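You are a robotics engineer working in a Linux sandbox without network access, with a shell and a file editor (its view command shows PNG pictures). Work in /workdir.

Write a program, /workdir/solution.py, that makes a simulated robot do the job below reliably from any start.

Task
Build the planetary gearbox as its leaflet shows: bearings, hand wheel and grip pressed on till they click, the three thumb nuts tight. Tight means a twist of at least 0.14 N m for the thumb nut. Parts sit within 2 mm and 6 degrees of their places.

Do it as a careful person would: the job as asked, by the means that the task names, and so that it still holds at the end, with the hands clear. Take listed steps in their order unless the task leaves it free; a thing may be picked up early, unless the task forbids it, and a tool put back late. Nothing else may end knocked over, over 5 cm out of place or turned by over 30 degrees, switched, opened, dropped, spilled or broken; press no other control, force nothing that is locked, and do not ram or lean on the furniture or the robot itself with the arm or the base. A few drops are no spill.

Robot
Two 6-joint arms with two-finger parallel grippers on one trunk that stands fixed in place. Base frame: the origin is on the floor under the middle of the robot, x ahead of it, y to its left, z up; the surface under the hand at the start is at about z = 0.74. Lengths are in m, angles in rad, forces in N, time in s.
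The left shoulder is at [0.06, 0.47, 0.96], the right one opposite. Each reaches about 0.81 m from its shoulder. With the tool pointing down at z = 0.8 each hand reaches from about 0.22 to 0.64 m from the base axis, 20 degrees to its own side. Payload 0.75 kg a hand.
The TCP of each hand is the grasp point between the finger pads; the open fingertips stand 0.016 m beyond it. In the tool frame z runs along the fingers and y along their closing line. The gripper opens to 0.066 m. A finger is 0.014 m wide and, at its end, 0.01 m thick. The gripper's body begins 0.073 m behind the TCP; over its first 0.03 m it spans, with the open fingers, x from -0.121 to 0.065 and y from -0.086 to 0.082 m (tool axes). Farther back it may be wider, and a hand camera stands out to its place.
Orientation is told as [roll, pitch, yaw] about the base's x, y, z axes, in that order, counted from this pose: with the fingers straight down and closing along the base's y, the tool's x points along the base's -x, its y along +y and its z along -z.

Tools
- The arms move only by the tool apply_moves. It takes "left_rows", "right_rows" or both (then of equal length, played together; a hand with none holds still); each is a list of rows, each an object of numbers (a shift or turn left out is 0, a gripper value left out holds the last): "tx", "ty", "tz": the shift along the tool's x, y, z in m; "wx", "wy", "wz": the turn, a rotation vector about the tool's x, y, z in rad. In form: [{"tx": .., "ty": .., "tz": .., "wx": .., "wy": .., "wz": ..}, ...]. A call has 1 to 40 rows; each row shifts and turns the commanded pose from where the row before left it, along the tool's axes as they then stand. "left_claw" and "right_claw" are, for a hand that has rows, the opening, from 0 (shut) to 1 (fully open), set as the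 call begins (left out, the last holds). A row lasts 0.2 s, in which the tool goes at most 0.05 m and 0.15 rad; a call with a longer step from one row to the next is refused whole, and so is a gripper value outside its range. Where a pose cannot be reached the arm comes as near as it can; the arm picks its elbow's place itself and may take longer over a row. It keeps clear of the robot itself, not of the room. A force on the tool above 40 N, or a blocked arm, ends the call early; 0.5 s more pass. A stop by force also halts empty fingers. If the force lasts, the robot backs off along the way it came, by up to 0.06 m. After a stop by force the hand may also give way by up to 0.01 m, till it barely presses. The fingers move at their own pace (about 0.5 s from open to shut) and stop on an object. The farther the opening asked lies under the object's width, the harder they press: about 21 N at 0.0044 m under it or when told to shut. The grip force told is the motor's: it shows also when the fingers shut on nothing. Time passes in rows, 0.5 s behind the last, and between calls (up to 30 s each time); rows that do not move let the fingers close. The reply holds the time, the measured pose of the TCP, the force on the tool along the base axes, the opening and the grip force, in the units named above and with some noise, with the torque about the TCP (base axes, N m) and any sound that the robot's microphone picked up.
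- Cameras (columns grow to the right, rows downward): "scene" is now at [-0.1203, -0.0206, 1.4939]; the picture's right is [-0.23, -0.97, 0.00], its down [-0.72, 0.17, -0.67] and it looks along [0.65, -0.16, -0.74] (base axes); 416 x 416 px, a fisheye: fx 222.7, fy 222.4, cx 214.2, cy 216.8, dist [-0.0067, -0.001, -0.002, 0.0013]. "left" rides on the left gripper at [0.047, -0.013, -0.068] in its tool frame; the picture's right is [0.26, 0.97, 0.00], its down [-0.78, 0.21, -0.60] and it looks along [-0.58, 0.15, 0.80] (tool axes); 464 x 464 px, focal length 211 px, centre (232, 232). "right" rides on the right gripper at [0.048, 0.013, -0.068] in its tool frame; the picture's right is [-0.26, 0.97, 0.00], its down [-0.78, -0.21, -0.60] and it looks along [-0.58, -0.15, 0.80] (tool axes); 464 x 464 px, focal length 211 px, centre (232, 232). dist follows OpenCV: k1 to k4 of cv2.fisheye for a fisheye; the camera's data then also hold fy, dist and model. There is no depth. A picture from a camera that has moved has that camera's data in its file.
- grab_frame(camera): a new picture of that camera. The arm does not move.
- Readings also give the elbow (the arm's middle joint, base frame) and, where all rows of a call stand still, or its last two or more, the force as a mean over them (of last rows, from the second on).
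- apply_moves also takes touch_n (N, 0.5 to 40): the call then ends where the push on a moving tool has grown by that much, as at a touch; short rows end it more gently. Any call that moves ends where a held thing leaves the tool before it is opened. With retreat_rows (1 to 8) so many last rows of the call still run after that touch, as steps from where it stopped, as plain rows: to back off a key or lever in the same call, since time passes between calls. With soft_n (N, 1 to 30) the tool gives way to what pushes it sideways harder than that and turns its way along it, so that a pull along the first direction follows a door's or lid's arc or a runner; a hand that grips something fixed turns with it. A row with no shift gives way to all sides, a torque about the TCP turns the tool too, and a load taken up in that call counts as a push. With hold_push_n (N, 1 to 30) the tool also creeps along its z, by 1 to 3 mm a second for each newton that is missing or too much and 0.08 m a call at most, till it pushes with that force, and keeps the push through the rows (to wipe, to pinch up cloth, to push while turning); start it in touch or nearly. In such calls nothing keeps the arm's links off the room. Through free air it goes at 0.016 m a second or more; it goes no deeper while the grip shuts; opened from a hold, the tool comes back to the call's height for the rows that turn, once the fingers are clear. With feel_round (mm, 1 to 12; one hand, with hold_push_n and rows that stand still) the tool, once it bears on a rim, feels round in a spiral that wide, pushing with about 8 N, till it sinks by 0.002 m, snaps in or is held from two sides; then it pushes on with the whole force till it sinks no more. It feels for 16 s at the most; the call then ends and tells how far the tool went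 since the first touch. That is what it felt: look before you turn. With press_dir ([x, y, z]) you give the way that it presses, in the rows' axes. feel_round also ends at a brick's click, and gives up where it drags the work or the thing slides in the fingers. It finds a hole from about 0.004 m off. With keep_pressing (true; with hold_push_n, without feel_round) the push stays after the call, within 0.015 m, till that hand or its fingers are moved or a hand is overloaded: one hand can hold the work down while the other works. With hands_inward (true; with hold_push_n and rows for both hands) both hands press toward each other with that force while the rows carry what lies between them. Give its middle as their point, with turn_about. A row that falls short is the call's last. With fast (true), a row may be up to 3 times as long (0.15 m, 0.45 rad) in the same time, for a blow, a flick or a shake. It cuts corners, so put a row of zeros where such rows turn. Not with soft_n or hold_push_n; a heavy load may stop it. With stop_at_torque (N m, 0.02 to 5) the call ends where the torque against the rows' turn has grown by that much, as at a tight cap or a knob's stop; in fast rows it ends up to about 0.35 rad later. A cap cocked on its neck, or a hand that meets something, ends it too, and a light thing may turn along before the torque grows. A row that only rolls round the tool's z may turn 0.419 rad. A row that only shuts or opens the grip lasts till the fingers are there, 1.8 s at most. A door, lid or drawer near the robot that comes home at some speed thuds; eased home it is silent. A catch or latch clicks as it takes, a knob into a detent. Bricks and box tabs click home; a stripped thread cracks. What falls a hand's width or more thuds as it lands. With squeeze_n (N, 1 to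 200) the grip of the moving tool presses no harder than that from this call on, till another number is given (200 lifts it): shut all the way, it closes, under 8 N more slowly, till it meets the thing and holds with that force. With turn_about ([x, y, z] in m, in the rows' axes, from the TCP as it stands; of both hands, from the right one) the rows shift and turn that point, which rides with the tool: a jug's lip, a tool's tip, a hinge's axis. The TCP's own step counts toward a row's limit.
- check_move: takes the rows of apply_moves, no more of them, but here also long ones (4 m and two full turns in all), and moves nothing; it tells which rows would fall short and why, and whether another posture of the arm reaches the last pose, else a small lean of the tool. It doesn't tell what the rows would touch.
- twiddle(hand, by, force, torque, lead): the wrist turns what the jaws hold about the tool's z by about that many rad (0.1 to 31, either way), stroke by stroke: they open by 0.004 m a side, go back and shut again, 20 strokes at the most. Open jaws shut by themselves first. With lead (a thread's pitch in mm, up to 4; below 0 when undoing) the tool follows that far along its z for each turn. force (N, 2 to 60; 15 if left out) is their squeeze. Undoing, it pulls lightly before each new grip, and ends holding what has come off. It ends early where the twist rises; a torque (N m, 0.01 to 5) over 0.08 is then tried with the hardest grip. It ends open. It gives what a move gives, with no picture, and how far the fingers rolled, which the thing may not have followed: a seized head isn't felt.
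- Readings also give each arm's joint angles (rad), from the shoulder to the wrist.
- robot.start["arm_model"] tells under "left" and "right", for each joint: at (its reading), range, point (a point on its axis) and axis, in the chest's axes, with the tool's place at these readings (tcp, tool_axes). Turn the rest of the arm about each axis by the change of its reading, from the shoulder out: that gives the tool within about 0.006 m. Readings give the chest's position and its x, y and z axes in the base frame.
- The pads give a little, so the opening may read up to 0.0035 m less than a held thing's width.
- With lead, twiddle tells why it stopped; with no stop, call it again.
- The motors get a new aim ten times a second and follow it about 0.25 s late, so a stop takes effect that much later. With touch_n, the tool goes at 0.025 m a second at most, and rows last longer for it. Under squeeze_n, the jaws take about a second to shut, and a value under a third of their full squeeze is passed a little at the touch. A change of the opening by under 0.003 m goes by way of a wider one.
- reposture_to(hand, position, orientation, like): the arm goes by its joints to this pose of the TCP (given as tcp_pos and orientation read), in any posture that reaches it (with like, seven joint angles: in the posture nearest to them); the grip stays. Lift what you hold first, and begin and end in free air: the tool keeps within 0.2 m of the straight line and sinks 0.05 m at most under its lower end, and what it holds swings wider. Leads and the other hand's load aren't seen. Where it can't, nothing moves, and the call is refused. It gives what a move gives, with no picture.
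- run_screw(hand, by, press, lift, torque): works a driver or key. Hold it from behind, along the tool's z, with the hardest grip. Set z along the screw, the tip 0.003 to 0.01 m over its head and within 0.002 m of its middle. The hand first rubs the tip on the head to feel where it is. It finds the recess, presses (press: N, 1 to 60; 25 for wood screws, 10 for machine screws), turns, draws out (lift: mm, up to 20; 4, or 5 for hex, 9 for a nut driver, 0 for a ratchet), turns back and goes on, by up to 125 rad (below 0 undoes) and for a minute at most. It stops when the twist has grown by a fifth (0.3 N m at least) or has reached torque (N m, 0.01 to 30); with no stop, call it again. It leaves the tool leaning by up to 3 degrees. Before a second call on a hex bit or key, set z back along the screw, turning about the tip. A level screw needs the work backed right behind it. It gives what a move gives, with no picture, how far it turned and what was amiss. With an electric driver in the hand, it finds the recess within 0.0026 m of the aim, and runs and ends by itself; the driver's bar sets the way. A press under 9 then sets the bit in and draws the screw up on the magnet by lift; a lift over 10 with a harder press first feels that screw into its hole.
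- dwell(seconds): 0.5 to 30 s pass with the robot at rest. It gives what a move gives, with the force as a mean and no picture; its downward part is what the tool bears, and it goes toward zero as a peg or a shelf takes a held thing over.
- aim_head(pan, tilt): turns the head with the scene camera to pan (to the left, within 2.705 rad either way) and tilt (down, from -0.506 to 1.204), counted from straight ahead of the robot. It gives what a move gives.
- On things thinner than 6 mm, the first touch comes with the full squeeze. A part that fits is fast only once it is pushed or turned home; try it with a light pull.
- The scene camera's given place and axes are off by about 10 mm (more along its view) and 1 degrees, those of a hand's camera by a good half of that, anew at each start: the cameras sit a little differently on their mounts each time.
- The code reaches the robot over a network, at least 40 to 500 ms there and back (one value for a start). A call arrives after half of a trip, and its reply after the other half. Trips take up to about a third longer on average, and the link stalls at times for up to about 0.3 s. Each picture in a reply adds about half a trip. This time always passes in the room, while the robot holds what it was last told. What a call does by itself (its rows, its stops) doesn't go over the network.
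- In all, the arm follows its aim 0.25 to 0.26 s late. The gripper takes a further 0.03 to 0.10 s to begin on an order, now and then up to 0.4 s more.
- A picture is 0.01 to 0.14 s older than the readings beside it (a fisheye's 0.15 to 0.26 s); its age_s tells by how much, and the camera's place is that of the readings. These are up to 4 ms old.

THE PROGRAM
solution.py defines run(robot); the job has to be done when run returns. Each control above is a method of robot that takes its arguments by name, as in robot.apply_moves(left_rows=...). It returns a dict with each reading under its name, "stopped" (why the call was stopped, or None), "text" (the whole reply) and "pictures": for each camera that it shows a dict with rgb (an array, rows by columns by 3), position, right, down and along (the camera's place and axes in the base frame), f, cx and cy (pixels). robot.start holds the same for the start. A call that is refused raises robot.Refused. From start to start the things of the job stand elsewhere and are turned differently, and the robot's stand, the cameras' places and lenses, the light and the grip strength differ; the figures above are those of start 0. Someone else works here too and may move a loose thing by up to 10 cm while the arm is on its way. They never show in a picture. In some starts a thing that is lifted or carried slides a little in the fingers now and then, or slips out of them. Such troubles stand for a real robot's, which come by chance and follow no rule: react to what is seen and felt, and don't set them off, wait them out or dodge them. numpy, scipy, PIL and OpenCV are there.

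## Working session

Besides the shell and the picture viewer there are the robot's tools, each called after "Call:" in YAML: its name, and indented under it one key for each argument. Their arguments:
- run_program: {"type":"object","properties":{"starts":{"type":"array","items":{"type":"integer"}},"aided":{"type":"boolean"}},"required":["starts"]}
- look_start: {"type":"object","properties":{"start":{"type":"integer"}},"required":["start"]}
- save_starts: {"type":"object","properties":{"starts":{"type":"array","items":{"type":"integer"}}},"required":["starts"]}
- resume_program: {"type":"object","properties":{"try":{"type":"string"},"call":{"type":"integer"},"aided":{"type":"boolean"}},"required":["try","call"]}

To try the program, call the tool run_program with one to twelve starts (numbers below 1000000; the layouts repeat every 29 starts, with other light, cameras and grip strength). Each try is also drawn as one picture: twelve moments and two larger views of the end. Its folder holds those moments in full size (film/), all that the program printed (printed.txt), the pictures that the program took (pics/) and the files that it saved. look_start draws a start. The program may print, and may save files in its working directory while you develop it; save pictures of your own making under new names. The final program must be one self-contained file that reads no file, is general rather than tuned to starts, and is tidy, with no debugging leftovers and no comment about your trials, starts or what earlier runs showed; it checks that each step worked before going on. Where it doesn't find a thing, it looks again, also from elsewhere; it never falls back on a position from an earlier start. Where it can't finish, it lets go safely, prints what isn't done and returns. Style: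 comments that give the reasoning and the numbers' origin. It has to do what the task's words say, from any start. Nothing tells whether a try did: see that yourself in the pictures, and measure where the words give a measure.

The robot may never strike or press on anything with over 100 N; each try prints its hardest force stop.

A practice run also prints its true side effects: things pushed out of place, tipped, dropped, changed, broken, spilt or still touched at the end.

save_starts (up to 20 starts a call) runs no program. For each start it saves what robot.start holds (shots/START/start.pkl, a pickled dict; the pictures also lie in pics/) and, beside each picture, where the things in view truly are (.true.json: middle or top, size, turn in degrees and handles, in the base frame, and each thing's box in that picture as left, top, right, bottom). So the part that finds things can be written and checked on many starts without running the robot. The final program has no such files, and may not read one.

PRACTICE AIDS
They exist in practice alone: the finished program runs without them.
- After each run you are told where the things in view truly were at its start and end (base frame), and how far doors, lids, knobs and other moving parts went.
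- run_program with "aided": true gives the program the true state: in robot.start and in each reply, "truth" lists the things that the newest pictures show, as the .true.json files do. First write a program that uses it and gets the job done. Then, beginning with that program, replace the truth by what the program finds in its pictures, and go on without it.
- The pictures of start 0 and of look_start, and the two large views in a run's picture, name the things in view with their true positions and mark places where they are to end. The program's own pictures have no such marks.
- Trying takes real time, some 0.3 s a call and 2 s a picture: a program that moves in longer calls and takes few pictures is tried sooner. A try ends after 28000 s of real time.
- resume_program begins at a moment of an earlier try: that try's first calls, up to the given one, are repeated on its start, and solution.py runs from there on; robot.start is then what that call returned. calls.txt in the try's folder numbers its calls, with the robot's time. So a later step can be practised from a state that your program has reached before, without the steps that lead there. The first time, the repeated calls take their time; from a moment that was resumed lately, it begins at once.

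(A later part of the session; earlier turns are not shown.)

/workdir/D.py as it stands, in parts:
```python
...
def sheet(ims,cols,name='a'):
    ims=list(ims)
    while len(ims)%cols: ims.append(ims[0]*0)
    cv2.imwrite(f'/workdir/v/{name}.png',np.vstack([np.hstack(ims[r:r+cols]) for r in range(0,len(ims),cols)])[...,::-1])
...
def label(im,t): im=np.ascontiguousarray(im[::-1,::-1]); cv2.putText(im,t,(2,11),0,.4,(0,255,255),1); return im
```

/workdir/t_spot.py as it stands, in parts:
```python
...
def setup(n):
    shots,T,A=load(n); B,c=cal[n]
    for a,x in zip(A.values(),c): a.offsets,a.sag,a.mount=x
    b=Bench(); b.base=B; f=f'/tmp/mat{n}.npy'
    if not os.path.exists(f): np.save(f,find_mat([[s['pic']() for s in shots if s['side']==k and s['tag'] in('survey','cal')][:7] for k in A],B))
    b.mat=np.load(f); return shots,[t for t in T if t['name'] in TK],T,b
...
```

```bash
cd /workdir && cat src/f_plan.py src/g_find.py src/h_job.py
```

```text
# ---------------------------------------------------------------- what lies where, and how the hands get at it

PAD = np.array([3.0, 0, 10]) * MM  # the middle of the patch with which the fingertips hold a thing
MAT_SIZE = np.array([0.32, 0.70])
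YAWS = np.arange(36) * np.pi / 18
PITCHES = np.arange(-12, 18) * 0.05  # farther either way, the gripper's body would come down on the table
BODY = np.array([(x, y, -73) for x in np.linspace(-121, 65, 13) for y in np.linspace(-86, 82, 12)]) * MM


def finger_points(opening, backs=(0, 5, 11, 18, 26, 36, 48, 62)):
    """Points on the fingers (as seen, and at least 14 by 10 mm), so many mm back from the tips."""
    return np.array([(x, side * (opening / MM / 2 + y), 16 - back) for back in backs for side in (-1, 1)
                     for x in np.linspace(min(-7, -0.7 - 0.361 * back), 9.3 + 0.167 * back, 4)
                     for y in np.linspace(0, max(10, 0.52 * back), 3)]) * MM


def tip_height(X):
    return carry(X, finger_points(0, [0]))[:, 2].min()


def lowest(kind, X):
    """The height of a part's lowest point."""
    x, y, low, high, radius, _ = np.array(kind.shape.solids).T
    return min((carry(X, np.c_[x, y, z])[:, 2] - radius * np.sin(tilt(X))).min() for z in (low, high))


def upright(X):
    return tilt(X) < 0.09


def level(X, height):
    return shift(*X[:2, 3], height) @ turn(2, heading(X[:, 0]))


class Bench:
    """The mat, the gearbox as far as it is built, and the loose parts."""

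    def __init__(self):
        self.mat = self.base = None
        self.gearbox, self.fitted, self.loose = base_shape(), [], []

    def add(self, part):
        """Bearings and the carrier have no play on the base, so their edges help to follow it."""
        self.fitted.append(part)
        self.gearbox.join(part.kind.shape, part.pose, edges=part.kind in (BEARING, CARRIER))

    def inside(self, points):
        """How far within the mat's outline points are."""
        return (MAT_SIZE / 2 - np.abs(carry(inv(self.mat), points)[..., :2])).min(-1)

    def floor(self, points, margin=0.0):
        return np.where(self.inside(points) > -margin, MAT, TABLE)

    def settle(self, kind, X):
        """The pose lowered onto the ground: a level part on what is under its middle, another under its low side."""
        point = X[:3, 3] + kind.radius * X[2, 2] * np.r_[X[:2, 2], 0] / max(np.sin(tilt(X)), 0.1)
        return raised(X, self.floor(point) - lowest(kind, X))

    def outward(self, kind, point):
        """The way off the mat, if a part there may be astride its edge."""
        local = carry(inv(self.mat), np.r_[point[:2], 0])[:2]
        over = np.abs(local) - MAT_SIZE / 2
        if -8 * MM < over.max() < kind.radius + 6 * MM:
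            return heading(self.mat[:2, over.argmax()] * np.sign(local[over.argmax()]))
        return None

    def attitudes(self, kind, point, coarse=False):
        """The poses in which a part may rest about a point: level, leaning off the mat's edge, or fallen over."""
        leans, outward = [(0.0, 0.0)], self.outward(kind, point)
        if outward is not None:  # the mat is 8 mm thick, and the part rests on it with at least its radius
            steepest = 0.9 if kind is NUT else min(0.9, 0.009 / kind.radius)
            leans += [(steepest * share, outward) for share in ((0.8,) if coarse else (0.3, 0.5, 0.7, 0.85, 1))]
        for fall in kind.falls:
            leans += [(fall, yaw) for yaw in (YAWS[:1] if fall == HEAD else YAWS[::4 if coarse else 1])]
        spins = {CARRIER: YAWS[:24] / 2, WHEEL: YAWS[:1 if coarse else 36]}.get(kind, [0])
        centre = UP * min(kind.height, 0.016) / 2
        return [self.settle(kind, shift(*point[:2]) @ turn(2, yaw) @ turn(1, lean) @ turn(2, spin) @ shift(*-centre))
                for lean, yaw in leans for spin in spins]

    def things(self, but=None):
        return [(self.gearbox, self.base)] + [(part.kind.shape, part.pose) for part in self.loose if part is not but]

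    def distance(self, points, but=None):
        return np.min([shape.distance(carry(inv(X), points)) for shape, X in self.things(but)], axis=0)

    def room(self, X, opening, but=None):
        """The hand's clearance. The body is far from the TCP, where errors are larger, and keeps 4 mm more."""
        body = carry(X, BODY)
        return min(self.distance(carry(X, finger_points(opening)), but).min(),
                   np.minimum(self.distance(body), body[:, 2] - self.floor(body)).min() - 4 * MM)

    def cost(self, arm, X, opening, but=None):
        """How awkward a pose is, in rad of pitch; None if it will not do."""
        if not all(arm.reaches(raised(X, height)) for height in (0, 0.06)):
            return None
        room, q = self.room(X, opening, but), arm.aim(X)
        if room < -1 * MM:  # the points on the fingers overstate them by more than that
            return None
        # The leaflet stands behind the mat and leans back, so the body should not reach far over that edge.
        body = carry(X, BODY)
        beyond = (carry(inv(self.mat), body)[:, 0] - MAT_SIZE[0] / 2 - 0.3 * (body[:, 2] - TABLE)).max()
        return (60 * max(0, 6 * MM - room) + 0.05 * abs(q[5]) + 0.1 * abs(q[3]) + 0.3 * max(0, 0.9 - q[2])
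                + 10 * max(0, beyond - 0.04))

    def hold(self, part, point, yaw, pitch, pad):
        """The tool with its pads at a point of a part, or as near as keeps the fingertips off the ground."""
        X = hand_pose(point, yaw, pitch) @ shift(*-pad)
        tips = carry(X, finger_points(span(part, X) + 0.012, [0]))
        ground = np.maximum(self.floor(tips, 3 * MM) + 1.5 * MM, part.pose[2, 3] + 1 * MM if upright(part.pose) else 0)
        return raised(X, max(0.0, (ground - tips[:, 2]).max()))

    def grasps(self, arm, part, pitch, pad=PAD):
        """The (cost, tool pose) of each way to take a part at that pitch, the best first."""
        found = []
        for point, yaw in handles(part):
            X = self.hold(part, point, yaw, pitch, pad)
            cost = self.cost(arm, X, span(part, X) + 0.012, part)
            if cost is not None:
                found.append((cost + abs(X[:3, 1] @ part.pose[:3, 2]), X))
        return sorted(found, key=lambda grasp: grasp[0])

    def place(self, seat):
        return self.base @ seat.pose

    def placing(self, arm, seat, in_hand):
        """The (cost, tool pose) of the best way to bring a part that is held so to its seat, or None."""
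        period, found = seat.kind.period, []
        for spin in np.arange(0, 6.28, period) if period else YAWS:
            X = self.place(seat) @ turn(2, spin) @ inv(in_hand)
            cost = self.cost(arm, raised(X, RELEASE.get(seat.kind, 0)), seat.kind.width + 0.007)
            if cost is not None:
                found.append((cost, X))
        return min(found, key=lambda placing: placing[0], default=None)


RELEASE = {BEARING: 7 * MM}  # its pocket is 6 mm deep and has no room for the fingers


def handles(part):
    """The points at which the fingers may take a part, each with the hand's yaw."""
    kind, X = part.kind, part.pose
    if kind is RING:  # by the rim, teeth and all
        frames = [turn(2, yaw) @ shift(y=side * 0.0612) for yaw in YAWS for side in (-1, 1)]
    elif kind is CARRIER:  # by an arm, between hub and eye
        frames = [turn(2, k * kind.period) @ shift(x=0.022) @ turn(2, flip) for k in range(3) for flip in (0, np.pi)]
    else:  # across the axis; what lies on its side is taken squarely across or by its ends
        yaws = YAWS[::9] if 0.7 < tilt(X) < 2.4 else YAWS
        return [(carry(X, UP * kind.level), heading(X[:, 2]) + yaw) for yaw in yaws]
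    return [(carry(X @ frame, UP * kind.level), heading((X @ frame)[:, 0])) for frame in frames]


def span(part, X):
    """How wide a part is between the fingers of a tool at X."""
    slant = abs(X[:3, 1] @ part.pose[:3, 2])
    return part.kind.width * np.sqrt(1 - slant ** 2) + min(part.kind.height, 0.025) * slant


# ---------------------------------------------------------------- finding the mat and the parts

TABLE_TINT = np.array([0.09, -0.06, 0.12])  # the grey table beside the tan mat, as tint() tells them


def find_mat(pictures, base):
    """The rectangle that holds the most of the colour that lies round the base."""
    out = np.linalg.norm(GROUND - base[:2, 3], axis=2)
    votes, views = np.zeros(out.shape), np.full(out.shape, 0.1)
    for group in pictures:  # each camera has its own colour cast
        maps = [(logs[..., 0] - logs[..., 2], seen) for logs, seen in (overhead(picture, MAT) for picture in group)]
        tan = np.median(np.concatenate([warm[seen & (out > 0.085) & (out < 0.105)] for warm, seen in maps]))
        for warm, seen in maps:
            votes += seen * np.clip(1 + 2 * (warm - tan) / (TABLE_TINT[2] - TABLE_TINT[1]), -1, 1)
            views += seen
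    found, offsets = [], np.dstack(np.mgrid[-70:71, -130:131]) * 2 * CELL
    for yaw in np.arange(-0.2, 0.2, 0.006):
        inside = (np.abs(offsets @ turn(2, yaw)[:2, :2]) < MAT_SIZE / 2).all(2)
        score = correlate((votes / views)[::2, ::2], inside / inside.sum())
        found.append((score.max(), yaw, GROUND[::2, ::2][np.unravel_index(score.argmax(), score.shape)]))
    _, yaw, middle = max(found, key=lambda rectangle: rectangle[0])
    return shift(*middle, MAT) @ turn(2, yaw)


def mat_outline(picture, mat):
    """The edges at which the mat's colour ends: its sides' feet where they face the eye, elsewhere their tops."""
    shape, eye = Shape(), carry(inv(mat), picture.camera[:3, 3])[:2]
    corners = SQUARE * MAT_SIZE / 2
    for a, b in zip(corners, corners[1:]):
        z = TABLE - MAT if (eye - a) @ (a + b) > 0 else 0
        shape.outline(np.array([[*a, z], [*b, z]]) / MM, int(np.linalg.norm(b - a) / 0.01), np.array([-0.9, 0, 1]))
    shape.marks = shape.marks[np.linalg.norm(shape.marks[:, 0, :2] - eye, axis=1) < 0.35]
    return shape


class Survey:
    """A picture laid on the plane of the parts' middles and sorted by colour."""

    HEIGHT = MAT + 6 * MM

    def __init__(self, picture, bench):
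        self.eye, self.bench = picture.camera[:3, 3], bench
        logs, seen = overhead(picture, self.HEIGHT)
        below = self.onto(np.dstack([GROUND, np.full(seen.shape, self.HEIGHT)]), MAT)
        self.inside = bench.inside(np.dstack([below, np.zeros(seen.shape)]))
        near = (np.abs(GROUND - bench.mat[:2, 3]) < MAT_SIZE / 2 + [0.1, 0.2]).all(2)
        self.seen = seen & near & ~self.paint(bench.gearbox, bench.base, 4 * MM)
        ground = self.seen & (self.inside > -0.03)
        tints = tint(logs)
        plain = tints - (self.inside < 0)[..., None] * TABLE_TINT
        usual = np.median(plain[ground], axis=0) if ground.any() else np.zeros(3)
        # The light falls unevenly, so brightness counts from the middle value within 45 mm.
        coarse = np.where(self.seen, plain[..., 0] - usual[0], 0)[::4, ::4]
        local = cv2.medianBlur(np.clip(128 + 100 * coarse, 78, 178).astype(np.uint8), 15) / 100 - 1.28
        light = plain[..., 0] - usual[0] - cv2.resize(local, seen.shape[::-1])
        _, red, blue = (tints - usual).transpose(2, 0, 1)
        grey = (np.abs(red + 0.06) < 0.12) & (np.abs(blue - 0.11) < 0.12)
        seal = ((red > 0.17) & (blue > -0.1)).astype(np.uint8)
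        # Each limit lies about midway between the part's colour and the nearest other, as the pictures show them.
        self.masks = {
            "gold": (blue < -0.3) | (blue < -0.1) & (light > 0.35),
            "red": (red > 0.45) & (blue > -0.15),
            "seal": cv2.dilate(cv2.morphologyEx(seal, cv2.MORPH_CLOSE, np.ones((9, 9))), np.ones((3, 3))) > 0,
            "teal": (red < -0.35) & (blue < -0.55 * red),
            "blue": (red < -0.12) & (blue > 0.28) & (blue > -0.55 * red),
            "black": (light < -0.5) & (blue > -0.1) & (np.abs(red) < 0.25),
            "white": grey & ((light > 0.2) | (self.inside > 3 * MM) & (light > -0.15) & (blue - red > 0.11))}
        self.light = light

    def onto(self, points, height):
        """Where the rays to these points meet a level plane."""
        return self.eye[:2] + (points - self.eye)[..., :2] * (height - self.eye[2]) / (points - self.eye)[..., 2:]

    def paint(self, shape, X, margin=0.0, corner=(0, 0), size=GROUND.shape[:2]):
        """The cells that a shape at X covers, in a window of the plane."""
        def fill(mask, circles, value):
            cells = (self.onto(carry(X, circles), self.HEIGHT) - GROUND[0, 0]) / CELL - corner
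            cv2.fillConvexPoly(mask, cv2.convexHull(np.round(8 * cells[:, ::-1]).astype(np.int32)), value, shift=3)

        mask, circle = np.zeros(size, np.uint8), np.c_[polar(1, YAWS[::2]), np.zeros(18)]
        for x, y, low, high, radius, bore in shape.solids:
            fill(mask, np.vstack([circle * (radius + margin - CELL / 2) + [x, y, z] for z in (low, high)]), 1)
            if bore > 0.02:  # only the ring's bore is wide enough to show the ground
                fill(mask, circle * bore + [x, y, (low + high) / 2], 0)
        return mask > 0

    def match(self, kind, X, reach):
        """Slide a part's silhouette by up to that many cells over its colour; the best agreement and pose."""
        half = int((kind.radius + kind.height) / CELL) + 5
        middle = np.round((self.onto(X[:3, 3], self.HEIGHT) - GROUND[0, 0]) / CELL).astype(int)
        body = self.paint(kind.shape, X, corner=middle - half, size=(2 * half + 1,) * 2)
        band = (cv2.dilate(body.astype(np.uint8), np.ones((9, 9))) > 0) & ~body
        window = np.float32([[1, 0, half + reach - middle[1]], [0, 1, half + reach - middle[0]]])
        colour, seen = (cv2.warpAffine(mask.view(np.uint8), window, (2 * (half + reach) + 1,) * 2, flags=0)
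                        for mask in (self.masks[kind.colour] & self.seen, self.seen))
        hit, spill, shown = (cv2.matchTemplate(image, kernel.view(np.uint8), cv2.TM_CCORR)
                             for image, kernel in ((colour, body), (colour, band), (seen, body)))
        score = hit / (0.7 * shown + 0.3 * body.sum() + spill + 1)
        best = np.array(np.unravel_index(score.argmax(), score.shape))
        return score.max(), shift(*(best - reach) * CELL) @ X

    def parts(self):
        """Every patch of a part's colour, as the kind whose silhouette agrees best with it."""
        found = []
        for colour, mask in self.masks.items():
            solid = cv2.morphologyEx((mask & self.seen).view(np.uint8), cv2.MORPH_OPEN, np.ones((3, 3)))
            _, _, stats, middles = cv2.connectedComponentsWithStats(solid)
            for (*_, wide, long, area), middle in zip(stats[1:], middles[1:]):
                if not 30 < area < 4000:  # from half a spacer to twice the ring
                    continue
                point, tries = GROUND[0, 0] + middle[::-1] * CELL, []
                for kind in (kind for kind in KINDS if kind.colour == colour):
                    reach = 45 if kind is RING else max(wide, long) // 2
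                    for X in self.bench.attitudes(kind, point, coarse=True):
                        score, X = self.match(kind, X, reach)
                        tries.append((score, kind, X))
                score, kind, X = max(tries, key=lambda guess: guess[0])
                score, X = self.match(kind, self.bench.settle(kind, X), 3)
                found.append(Part(kind, X, score, np.linalg.norm(X[:3, 3] - self.eye)))
        return found


# ---------------------------------------------------------------- the job

TRAVEL = 0.93  # what hangs from the hand at this height clears the finished gearbox
HOVER = 10 * MM


class Job:
    def __init__(self, robot):
        self.link, self.bench = Link(robot), Bench()
        self.arms = [Arm(self.link, side) for side in ("left", "right")]
        self.arm = self.held = None  # the arm at work, and its part with the pose in the tool's frame

    def park(self, arm):
        """Out to the arm's own side, clear of the other arm and of the mat's middle."""
        point = np.array([0.33, -0.4 * arm.sense, 0.98])
        arm.travel(hand_pose(point, heading(point - arm.shoulder), 0.3), 0.95)

    def use(self, arm):
        if self.arm not in (None, arm):
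            self.park(self.arm)
        self.arm = arm

    def see_held(self, picture):
        """Find how the part sits in the fingers. The pads fix it across, but it may slide and pivot on them."""
        arm, kind = self.arm, self.held.kind
        if arm.width < 0.5 * min(kind.width, kind.height):
            raise Mishap(f"the {kind.name} is not in the fingers")
        pad, guess = arm.tool @ shift(*PAD), arm.tool @ self.held.pose
        spin = 0.02 if kind is CARRIER else 0.1
        trust = weights_in(pad, guess, 0.015, 0.04, spin, 2 * MM, 0.4 * MM, 2 * MM)
        fit = picture.fit(kind.shape, guess, trust, (8, 6, 4, 3, 2, 2))
        self.held.pose = inv(arm.tool) @ fit.pose
        return fit

    def see_base(self, picture):
        """Follow the base. The pose is kept as this arm sees it here, with what error its calibration has left."""
        bench = self.bench
        others = [(self.held.kind.shape, self.arm.tool @ self.held.pose)] if self.held else []
        fit = picture.fit(bench.gearbox, level(bench.base, MAT), weights(0.002, 0.002, 0.03, 3 * MM, 3 * MM, 0.4 * MM),
                          (8, 6, 4, 3, 2, 2), others)
        bench.base = level(fit.pose, fit.pose[2, 3])
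        return fit

    def observe(self):
        picture = self.arm.look()
        if self.held:
            self.see_held(picture)
        self.see_base(picture)
        return picture

    def aligned(self, seat, X):
        """The tool pose near X at which the held part is in its seat. A tilt under 2 degrees is within both the
        picture's error and the play on a post, and is left alone."""
        have, want = X @ self.held.pose, self.bench.place(seat)
        lean = np.cross(have[:3, 2], UP)
        spin = wrap(heading(want[:, 0]) - heading(have[:, 0]), seat.kind.period) if seat.kind.period else 0
        turned = nudge(have, np.r_[lean * (np.linalg.norm(lean) > 0.035) + UP * spin, want[:3, 3] - have[:3, 3]])
        return turned @ inv(self.held.pose)

    def line_up(self, seat, X, height, tolerance=0.7 * MM):
        """Hover at that height over the seat until the picture shows the part above it."""
        X = self.aligned(seat, X)
        for _ in range(3):
            self.arm.arrive(raised(X, height))
            self.observe()
            X = self.aligned(seat, X)
            if np.hypot(*((X - self.arm.tool) @ self.held.pose)[:2, 3]) < tolerance:
                break
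        return X

    def grasp(self, arm, part, X):
        """Take a part with the tool at X, which follows the part as the closer pictures correct its pose."""
        self.use(arm)
        opening = span(part, X) + 0.012
        arm.travel(raised(X, 0.05), TRAVEL, opening)
        for attempt in range(4):
            before = part.pose
            self.see_loose(arm.look(), part)
            X = follow_part(part, before) @ X
            if attempt and np.hypot(*(X - arm.tool)[:2, 3]) < 1.5 * MM:
                break
            arm.arrive(raised(X, 0.022), 1 * MM)
        arm.lower(X[2, 3])
        arm.grip(0, 3)
        self.held = Part(part.kind, inv(arm.tool) @ part.pose)
        self.bench.loose.remove(part)
        arm.rise(0.04)
        self.see_held(arm.look())

    def see_loose(self, picture, part):
        fit = picture.fit(part.kind.shape, part.pose, weights(0.01, 0.01, 0.05, 4 * MM, 4 * MM, 1.5 * MM),
                          (10, 8, 6, 4, 3, 2, 2), self.bench.things(part))
        part.pose = fit.pose
        return fit


def follow_part(part, before):
    """The level motion of a part's handle since it was thought to be at that pose."""
    a, b = (carry(X, UP * part.kind.level) for X in (before, part.pose))
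    axis = 0 if part.kind.period else 2
    turned = wrap(heading(part.pose[:, axis]) - heading(before[:, axis])) if axis == 0 or tilt(before) > 0.7 else 0
    return shift(*b) @ turn(2, turned) @ shift(*-a)
```

```bash
cd /workdir && cat solution.py; echo -------; cat exp2.py; echo -------; cat dev.py D.py t_spot.py; echo ------; cat mock2.py
```

```text
import sys; sys.path.insert(0,'/workdir')
from exp2 import *
N=int(os.getcwd().split('start')[-1])
class C(X):
    def __init__(s,robot):
        s.link=LogLink(robot); s.link.job=s; s.bench=Bench(); s.arms=[Arm(s.link,k) for k in('left','right')]; s.arm=s.held=None; s.T=[]; s.merge()
    def merge(s):
        for t in s.link.truth:
            if not any(u['name']==t['name'] and np.linalg.norm(np.subtract(u['centre'],t['centre']))<.005 for u in s.T): s.T.append(t)
    def pic(s,a,tag): s.link.tag=tag; p=a.look(); s.merge(); return p
    def end(s): pickle.dump((s.link.shots,s.link.trace,s.T,[(a.offsets,a.sag,a.mount) for a in s.arms]),open('log.pkl','wb'))
@guard
def run(robot,box):
    j=C(robot); box.append(j); rng=np.random.default_rng(N); L,R=j.arms
    b=[t for t in j.T if t['name']=='gearbox base'][0]; B=shift(*b['centre'][:2],MAT)@turn(2,np.radians(b['yaw']+90)); F=[];V=[]; sh=base_shape()
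    aim=B[:3,3]+np.r_[rng.normal(size=2)*.01,.02]
    j.park(R)
    for a,ys in((L,(.46,.2)),(R,(-.34,-.08))):
        for x,y in((.35,ys[0]),(.54,ys[0]),(.54,ys[1]),(.35,ys[1])):
            a.follow([a.view(np.array([x,y,MAT]),.28)]); j.pic(a,'survey')
        Q=[]
        for dy,dp,roll,d in[(0,0,-1.1,.2),(-.5,.3,-.5,.17),(0,.5,0,.24),(0,0,0,.17),(.5,.3,.5,.22),(0,0,1.1,.18),(.3,.15,-.3,.26),(-.3,.1,.6,.2)]:
            Y=a.view(aim,d,dy,dp,roll); Y[2,3]=max(Y[2,3],.85); a.follow([Y]+[Y]); Q.append((j.pic(a,'cal').rgb,a.joints))
        f=sight_fingers(np.mean([r for r,q in Q],0),a.mount,a.width); F.append((a.mount,f)); a.mount=inv(f.pose)@a.mount; V+=[(a,r,q) for r,q in Q]; j.park(a)
    for sweep in(.14,0):
        S=[]
        for a,r,q in V:
            pic=a.picture(r,q,.066); f=sight_base(pic,sh,B,sweep) if sweep else pic.fit(sh,B2,weights(.015,.015,.015,.005,.005,.005),(5,4,3,2,2))
            if f.share>.6:S.append((a,q,pic.camera,f))
        B2,r=calibrate(j.arms,F,S,B,.0002); print('cal',len(S),gap(B2,B)*1e3,r,j.link.reply['time'])
    for a,sel in((L,lambda y:y>.03),(R,lambda y:y<=.03)):
        for t in sorted([t for t in j.T if t['name'] in KINDS and sel(t['centre'][1])],key=lambda t:t['centre'][1]):
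            k=KINDS[t['name']]; p=np.array(t['centre']); Y=a.view(p,.19 if k in(SUN,RING) else .15); Y[2,3]=max(Y[2,3],.84 if np.linalg.norm(p[:2]-B[:2,3])<.13 else .81)
            if t['name']=='ball bearing' and rng.random()<.5: continue
            a.follow([raised(a.tool,.03),raised(Y,.03),Y],opening=min(.066,k.width+.012)); j.pic(a,'close '+t['name'])
        j.park(a)
    if N==4:
        P=np.array([.42,.03,.9])
        for yaw in(-2.2,-1.4,-.63,.15,.94):
            L.follow([hand_pose(P,yaw)],opening=.03); j.link.tag='fL'; L.look()
            R.follow([R.view(P+[0,0,.02],.29,0,.95)],opening=.066); j.pic(R,'finger')
        j.park(R)
    print('done',j.link.reply['time'])
-------
from dev import *
import sys
class LogLink(Link):
    def __init__(s,robot): super().__init__(robot); s.n=0; s.truth=robot.start.get('truth'); s.shots=[]; s.trace=[]; s.tag=''
    def call(s,name,**k):
        r=super().call(name,**k); s.n+=1
        if r.get('truth'): s.truth=r['truth']
        s.trace.append((name,k,{a:b for a,b in r.items() if a not in('pictures','truth','arm_model')}))
        extra=[l for l in r['text'].split('\n') if not l.startswith(('left_','right_','time','chest','head','stops so','left joints','right joints'))]
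        if name!='grab_frame' and (r['stopped'] or extra): print('  [%d]'%s.n,name,r['stopped'],extra)
        return r
TK={'sun gear':SUN,'planet gear':PLANET,'ball bearing':BEARING,'ring gear':RING,'spacer':SPACER,'three-armed carrier':CARRIER,'thumb nut':NUT,'hand wheel':WHEEL,'crank grip':GRIP}
def tpose(t):
    k=TK[t['name']]; X=shift(*t['centre'][:2],t['centre'][2]-t['size'][2]/2)@turn(2,np.radians(t['yaw']))
    return X@turn(2,np.pi/2)@shift(x=-.0094) if k is CARRIER else X
mm=lambda v:(np.asarray(v)*1e3).round(1)
_look=Arm.look
def look(a):
    p=_look(a); j=a.link.job; a.link.shots.append(dict(tag=a.link.tag,n=a.link.n,side=a.side,rgb=p.rgb,camera=p.camera,mount=a.mount,tool=a.tool,width=a.width,truth=a.link.truth,q=a.joints,B=j.bench.base,held=j.held and (j.held.kind.name,j.held.pose),fitted=[(q.kind.name,q.pose) for q in j.bench.fitted])); return p
Arm.look=look
class X(Job):
    def __init__(s,robot,state):
        st=pickle.load(open(state,'rb')); s.link=LogLink(robot); s.link.job=s; s.link.n=st['n']; s.arms=[]; s.bench=b=Bench(); s.arm=s.held=None
        for d in st['arms']:
            a=Arm.__new__(Arm); a.__dict__.update(d); a.link=s.link; s.arms.append(a)
        s.L,s.R=s.arms; by={k.name:k for k in TK.values()}
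        if 'vars' in st:
            b.base=st['vars']['B']; b.mat=shift(.434,.092,MAT)@turn(2,np.radians(1)); L=leaflet()
            for seat in sum(L[:3],[]): b.add(seat)
            b.loose=[Part(TK[t['name']],tpose(t)) for t in st['vars']['T'] if t['name'] in TK and np.linalg.norm(t['centre'][:2]-b.base[:2,3])>.07]
        else:
            b.base,b.mat=st['base'],st['mat']; b.loose=[Part(by[n],P) for n,P in st['loose']]
            for n,P in st['fitted']: b.add(Part(by[n],P))
        s.arm=next((a for a in s.arms if a.tool[2,3]<.95),None)
    def save(s):
        b=s.bench; pickle.dump(dict(n=s.link.n,arms=[{k:v for k,v in a.__dict__.items() if k!='link'} for a in s.arms],base=b.base,mat=b.mat,loose=[(p.kind.name,p.pose) for p in b.loose],fitted=[(p.kind.name,p.pose) for p in b.fitted]),open('state%d.pkl'%s.link.n,'wb')); print('saved',s.link.n,'t',s.link.reply['time'])
    def end(s): pickle.dump((s.link.shots,s.link.trace),open('log.pkl','wb'))
    def true(s,kind,p):
        t=min([t for t in s.link.truth if TK.get(t['name']) is kind],key=lambda t:np.linalg.norm(np.array(t['centre'][:2])-p[:2]),default=None); return t and (t['centre'],t['yaw'],t['tilt'])
    def choose(s,seat,pitches=np.arange(0,.75,.1),pad=PAD,arms=None):
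        for pitch in pitches:
            out=[]
            for part in s.bench.loose:
                if part.kind is seat.kind:
                    for a in arms or s.arms:
                        for c,G in s.bench.grasps(a,part,pitch,pad)[:4]:
                            p=s.bench.placing(a,seat,inv(G)@part.pose)
                            if p: out.append((c+p[0],a,part,G,p[1]))
            if out: o=min(out,key=lambda o:o[0]); print('plan',seat.kind.name,o[1].side,'pitch %.1f cost %.2f'%(pitch,o[0])); return o[1:]
    def fetch(s,seat,**k):
        a,part,G,Y=s.choose(seat,**k); s.link.tag=seat.kind.name; s.grasp(a,part,G); print('  held',mm(s.held.pose[:3,3]),'w',a.width,'t',s.link.reply['time'])
        a.travel(raised(s.aligned(seat,Y),seat.entry+.035),TRAVEL); s.observe(); return a,Y
def guard(f):
    def run(robot):
        box=[]; sys.stdout=open('out.txt','w',buffering=1)
        try: f(robot,box)
        except Exception: print(traceback.format_exc()[-900:])
        if box: box[0].end()
        sys.stdout=sys.__stdout__
    return run
-------
import glob,pickle,os,time,traceback
exec(''.join(open(f).read() for f in sorted(glob.glob('/workdir/src/*.py'))))
np.set_printoptions(precision=2,suppress=True,linewidth=220)
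from exp2 import *
class Fake:
    def __init__(s,side,c): 
        s.a=Arm.__new__(Arm); Chain.__init__(s.a,side); s.a.side=side; s.a.offsets,s.a.sag,s.a.mount=c
def load(n,run='019'):
    shots,trace,T,cal=pickle.load(open(f'/workdir/runs/{run}_start{n}/log.pkl','rb')); A={k:Fake(k,c).a for k,c in zip(('left','right'),cal)}
    for s in shots: s['arm']=A[s['side']]; s['pic']=lambda s=s:s['arm'].picture(s['rgb'],s['q'],s['width'])
    return shots,T,A
NS=[1,3,4,5,6,9,10,12,14,15,17,19]
def sheet(ims,cols,name='a'):
    ims=list(ims)
    while len(ims)%cols: ims.append(ims[0]*0)
    cv2.imwrite(f'/workdir/v/{name}.png',np.vstack([np.hstack(ims[r:r+cols]) for r in range(0,len(ims),cols)])[...,::-1])
def crop(rgb,uv,h,S,gam=.8):
    M=np.array([[S/2/h,0,S/2-.5-uv[0]*S/2/h],[0,S/2/h,S/2-.5-uv[1]*S/2/h]]); return cv2.warpAffine((255*(rgb/255.)**gam).astype(np.uint8),M,(S,S),flags=cv2.INTER_CUBIC),M
def dots(im,M,uv,c=(0,255,0)):
    for u,v in np.atleast_2d(uv)@M[:,:2].T+M[:,2]:
        if abs(u)<3000 and abs(v)<3000: cv2.circle(im,(int(u*16),int(v*16)),10,c,-1,16,4)
def label(im,t): im=np.ascontiguousarray(im[::-1,::-1]); cv2.putText(im,t,(2,11),0,.4,(0,255,255),1); return im
from D import *
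cal=pickle.load(open('cal019.pkl','rb'))
def setup(n):
    shots,T,A=load(n); B,c=cal[n]
    for a,x in zip(A.values(),c): a.offsets,a.sag,a.mount=x
    b=Bench(); b.base=B; f=f'/tmp/mat{n}.npy'
    if not os.path.exists(f): np.save(f,find_mat([[s['pic']() for s in shots if s['side']==k and s['tag'] in('survey','cal')][:7] for k in A],B))
    b.mat=np.load(f); return shots,[t for t in T if t['name'] in TK],T,b
if __name__=='__main__':
  for n in map(int,sys.argv[1:]) if sys.argv[1:] else NS:
    t0=time.time(); shots,P,T,b=setup(n); m=[t for t in T if t['name']=='gearbox kit board'][0]; t1=time.time()
    F=[q for s in shots if s['tag']=='survey' for q in Survey(s['pic'](),b).parts()]
    print(n,'mat',mm(b.mat[:2,3]-m['centre'][:2]),round(np.degrees(heading(b.mat[:,0]))-m['yaw']-90,1),'t %.1f %.1f'%(t1-t0,time.time()-t1))
    used=set(); out=[]
    for t in P:
        c=[q for q in F if q.kind is TK[t['name']] and np.linalg.norm(q.middle[:2]-t['centre'][:2])<.03]; used|=set(map(id,c)); q=max(c,key=lambda q:q.score,default=None)
        if q is None or q.score<.6 or np.linalg.norm(q.middle[:2]-t['centre'][:2])>.012: out.append((t['name'][:7],t['centre'][:2],t['tilt'],q and (round(float(q.score),2),int(np.linalg.norm(q.middle[:2]-t['centre'][:2])*1e3))))
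    print('   weak',out); print('   false',[(q.kind.name[:7],round(float(q.score),2),q.middle[:2].round(2).tolist(),min((np.linalg.norm(q.middle[:2]-t['centre'][:2]),t['name'][:7]) for t in P)[1] if min(np.linalg.norm(q.middle[:2]-t['centre'][:2]) for t in P)<.03 else '') for q in F if id(q) not in used and q.score>.5])
------
import sys,pickle,os,runpy,json
from dev import *
class Mock:
    class Refused(Exception): pass
    def __init__(s,k):
        s.start=dict(pickle.load(open(f'/workdir/shots/{k}/start.pkl','rb'))); s.t=0
        s.start['truth']=[t for f in glob.glob(f'/workdir/shots/{k}/pics/*.true.json') for t in json.load(open(f))['things']]; s.start['stopped']=None; s.start['text']=''
        s.X={a:reading(s.start,a) for a in('left','right')}
    def rep(s):
        r=dict(s.start); r['time']=s.t
        for a,X in s.X.items(): r[a+'_tcp_pos']=list(X[:3,3]); r[a+'_orientation']=list(Rotation.from_matrix((X@DOWN)[:3,:3]).as_euler('xyz'))
        return r
    def apply_moves(s,**k):
        for a in s.X:
            rows=k.get(a+'_rows',[]); assert len(rows)<=40 and (len(rows) or a+'_rows' not in k)
            for r in rows:
                t=np.array([r.get(x,0) for x in('tx','ty','tz')]); w=np.array([r.get(x,0) for x in('wx','wy','wz')]); assert np.linalg.norm(t)<=.05 and np.linalg.norm(w)<=.15
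                s.X[a]=s.X[a]@nudge(np.eye(4),np.r_[w,t]); s.t+=.2; assert s.X[a][2,3]>.75
        s.t+=.7; return s.rep()
    def __getattr__(s,n):
        def f(**k): s.t+=k.get('seconds',.5); return s.rep()
        return f
k=sys.argv[1]; os.makedirs('/tmp/m_start'+k,exist_ok=True); os.chdir('/tmp/m_start'+k); m=Mock(k); runpy.run_path('/workdir/solution.py')['run'](m); print('mock ok',m.t)
```

```bash
cd /workdir && cat > t_v.py <<'EOF'
from t_spot import *
n=int(sys.argv[1]); shots,P,T,b=setup(n)
sheet([label(s['rgb'].copy(),s['side']+s['tag']) for s in shots if s['tag']=='survey'],4)
for t in T: print(t['name'],t['centre'],t['size'],t['yaw'],t['tilt'])
EOF
python3 t_v.py 3
```

```text
gearbox base [0.385, 0.005, 0.778] [0.15, 0.15, 0.061] -90.0 0
sun gear [0.264, 0.121, 0.778] [0.042, 0.042, 0.068] 146.0 20
planet gear [0.555, -0.35, 0.754] [0.042, 0.042, 0.014] -109.0 22
planet gear [0.279, -0.357, 0.752] [0.042, 0.042, 0.014] -171.0 16
planet gear [0.498, -0.221, 0.755] [0.042, 0.042, 0.014] 77.0 0
ring gear [0.552, 0.245, 0.755] [0.136, 0.135, 0.014] -101.0 0
three-armed carrier [0.553, 0.049, 0.753] [0.086, 0.077, 0.01] -103.0 0
spacer [0.556, -0.221, 0.756] [0.014, 0.014, 0.016] -93.0 0
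spacer [0.553, -0.29, 0.756] [0.014, 0.014, 0.016] -75.0 0
spacer [0.478, -0.156, 0.756] [0.014, 0.014, 0.016] -96.0 0
ball bearing [0.41, -0.12, 0.758] [0.022, 0.022, 0.007] -90.0 0
ball bearing [0.41, -0.176, 0.758] [0.022, 0.022, 0.007] -90.0 0
ball bearing [0.41, -0.232, 0.758] [0.022, 0.022, 0.007] -90.0 0
ball bearing [0.41, -0.288, 0.758] [0.022, 0.022, 0.007] -90.0 0
thumb nut [0.373, 0.333, 0.755] [0.025, 0.025, 0.014] -158.0 0
thumb nut [0.431, 0.335, 0.755] [0.025, 0.025, 0.014] 106.0 0
hand wheel [0.421, 0.196, 0.759] [0.054, 0.054, 0.022] 115.0 0
gearbox kit board [0.44, 0.005, 0.749] [0.7, 0.32, 0.019] -90.0 0
thumb nut [0.334, 0.19, 0.755] [0.025, 0.025, 0.014] -148.0 0
crank grip [0.588, -0.1, 0.76] [0.016, 0.016, 0.025] -173.0 0
spacer [0.263, -0.292, 0.747] [0.014, 0.014, 0.016] 93.0 90
gearbox leaflet [0.779, -0.041, 0.873] [0.42, 0.193, 0.265] -79.0 0
```

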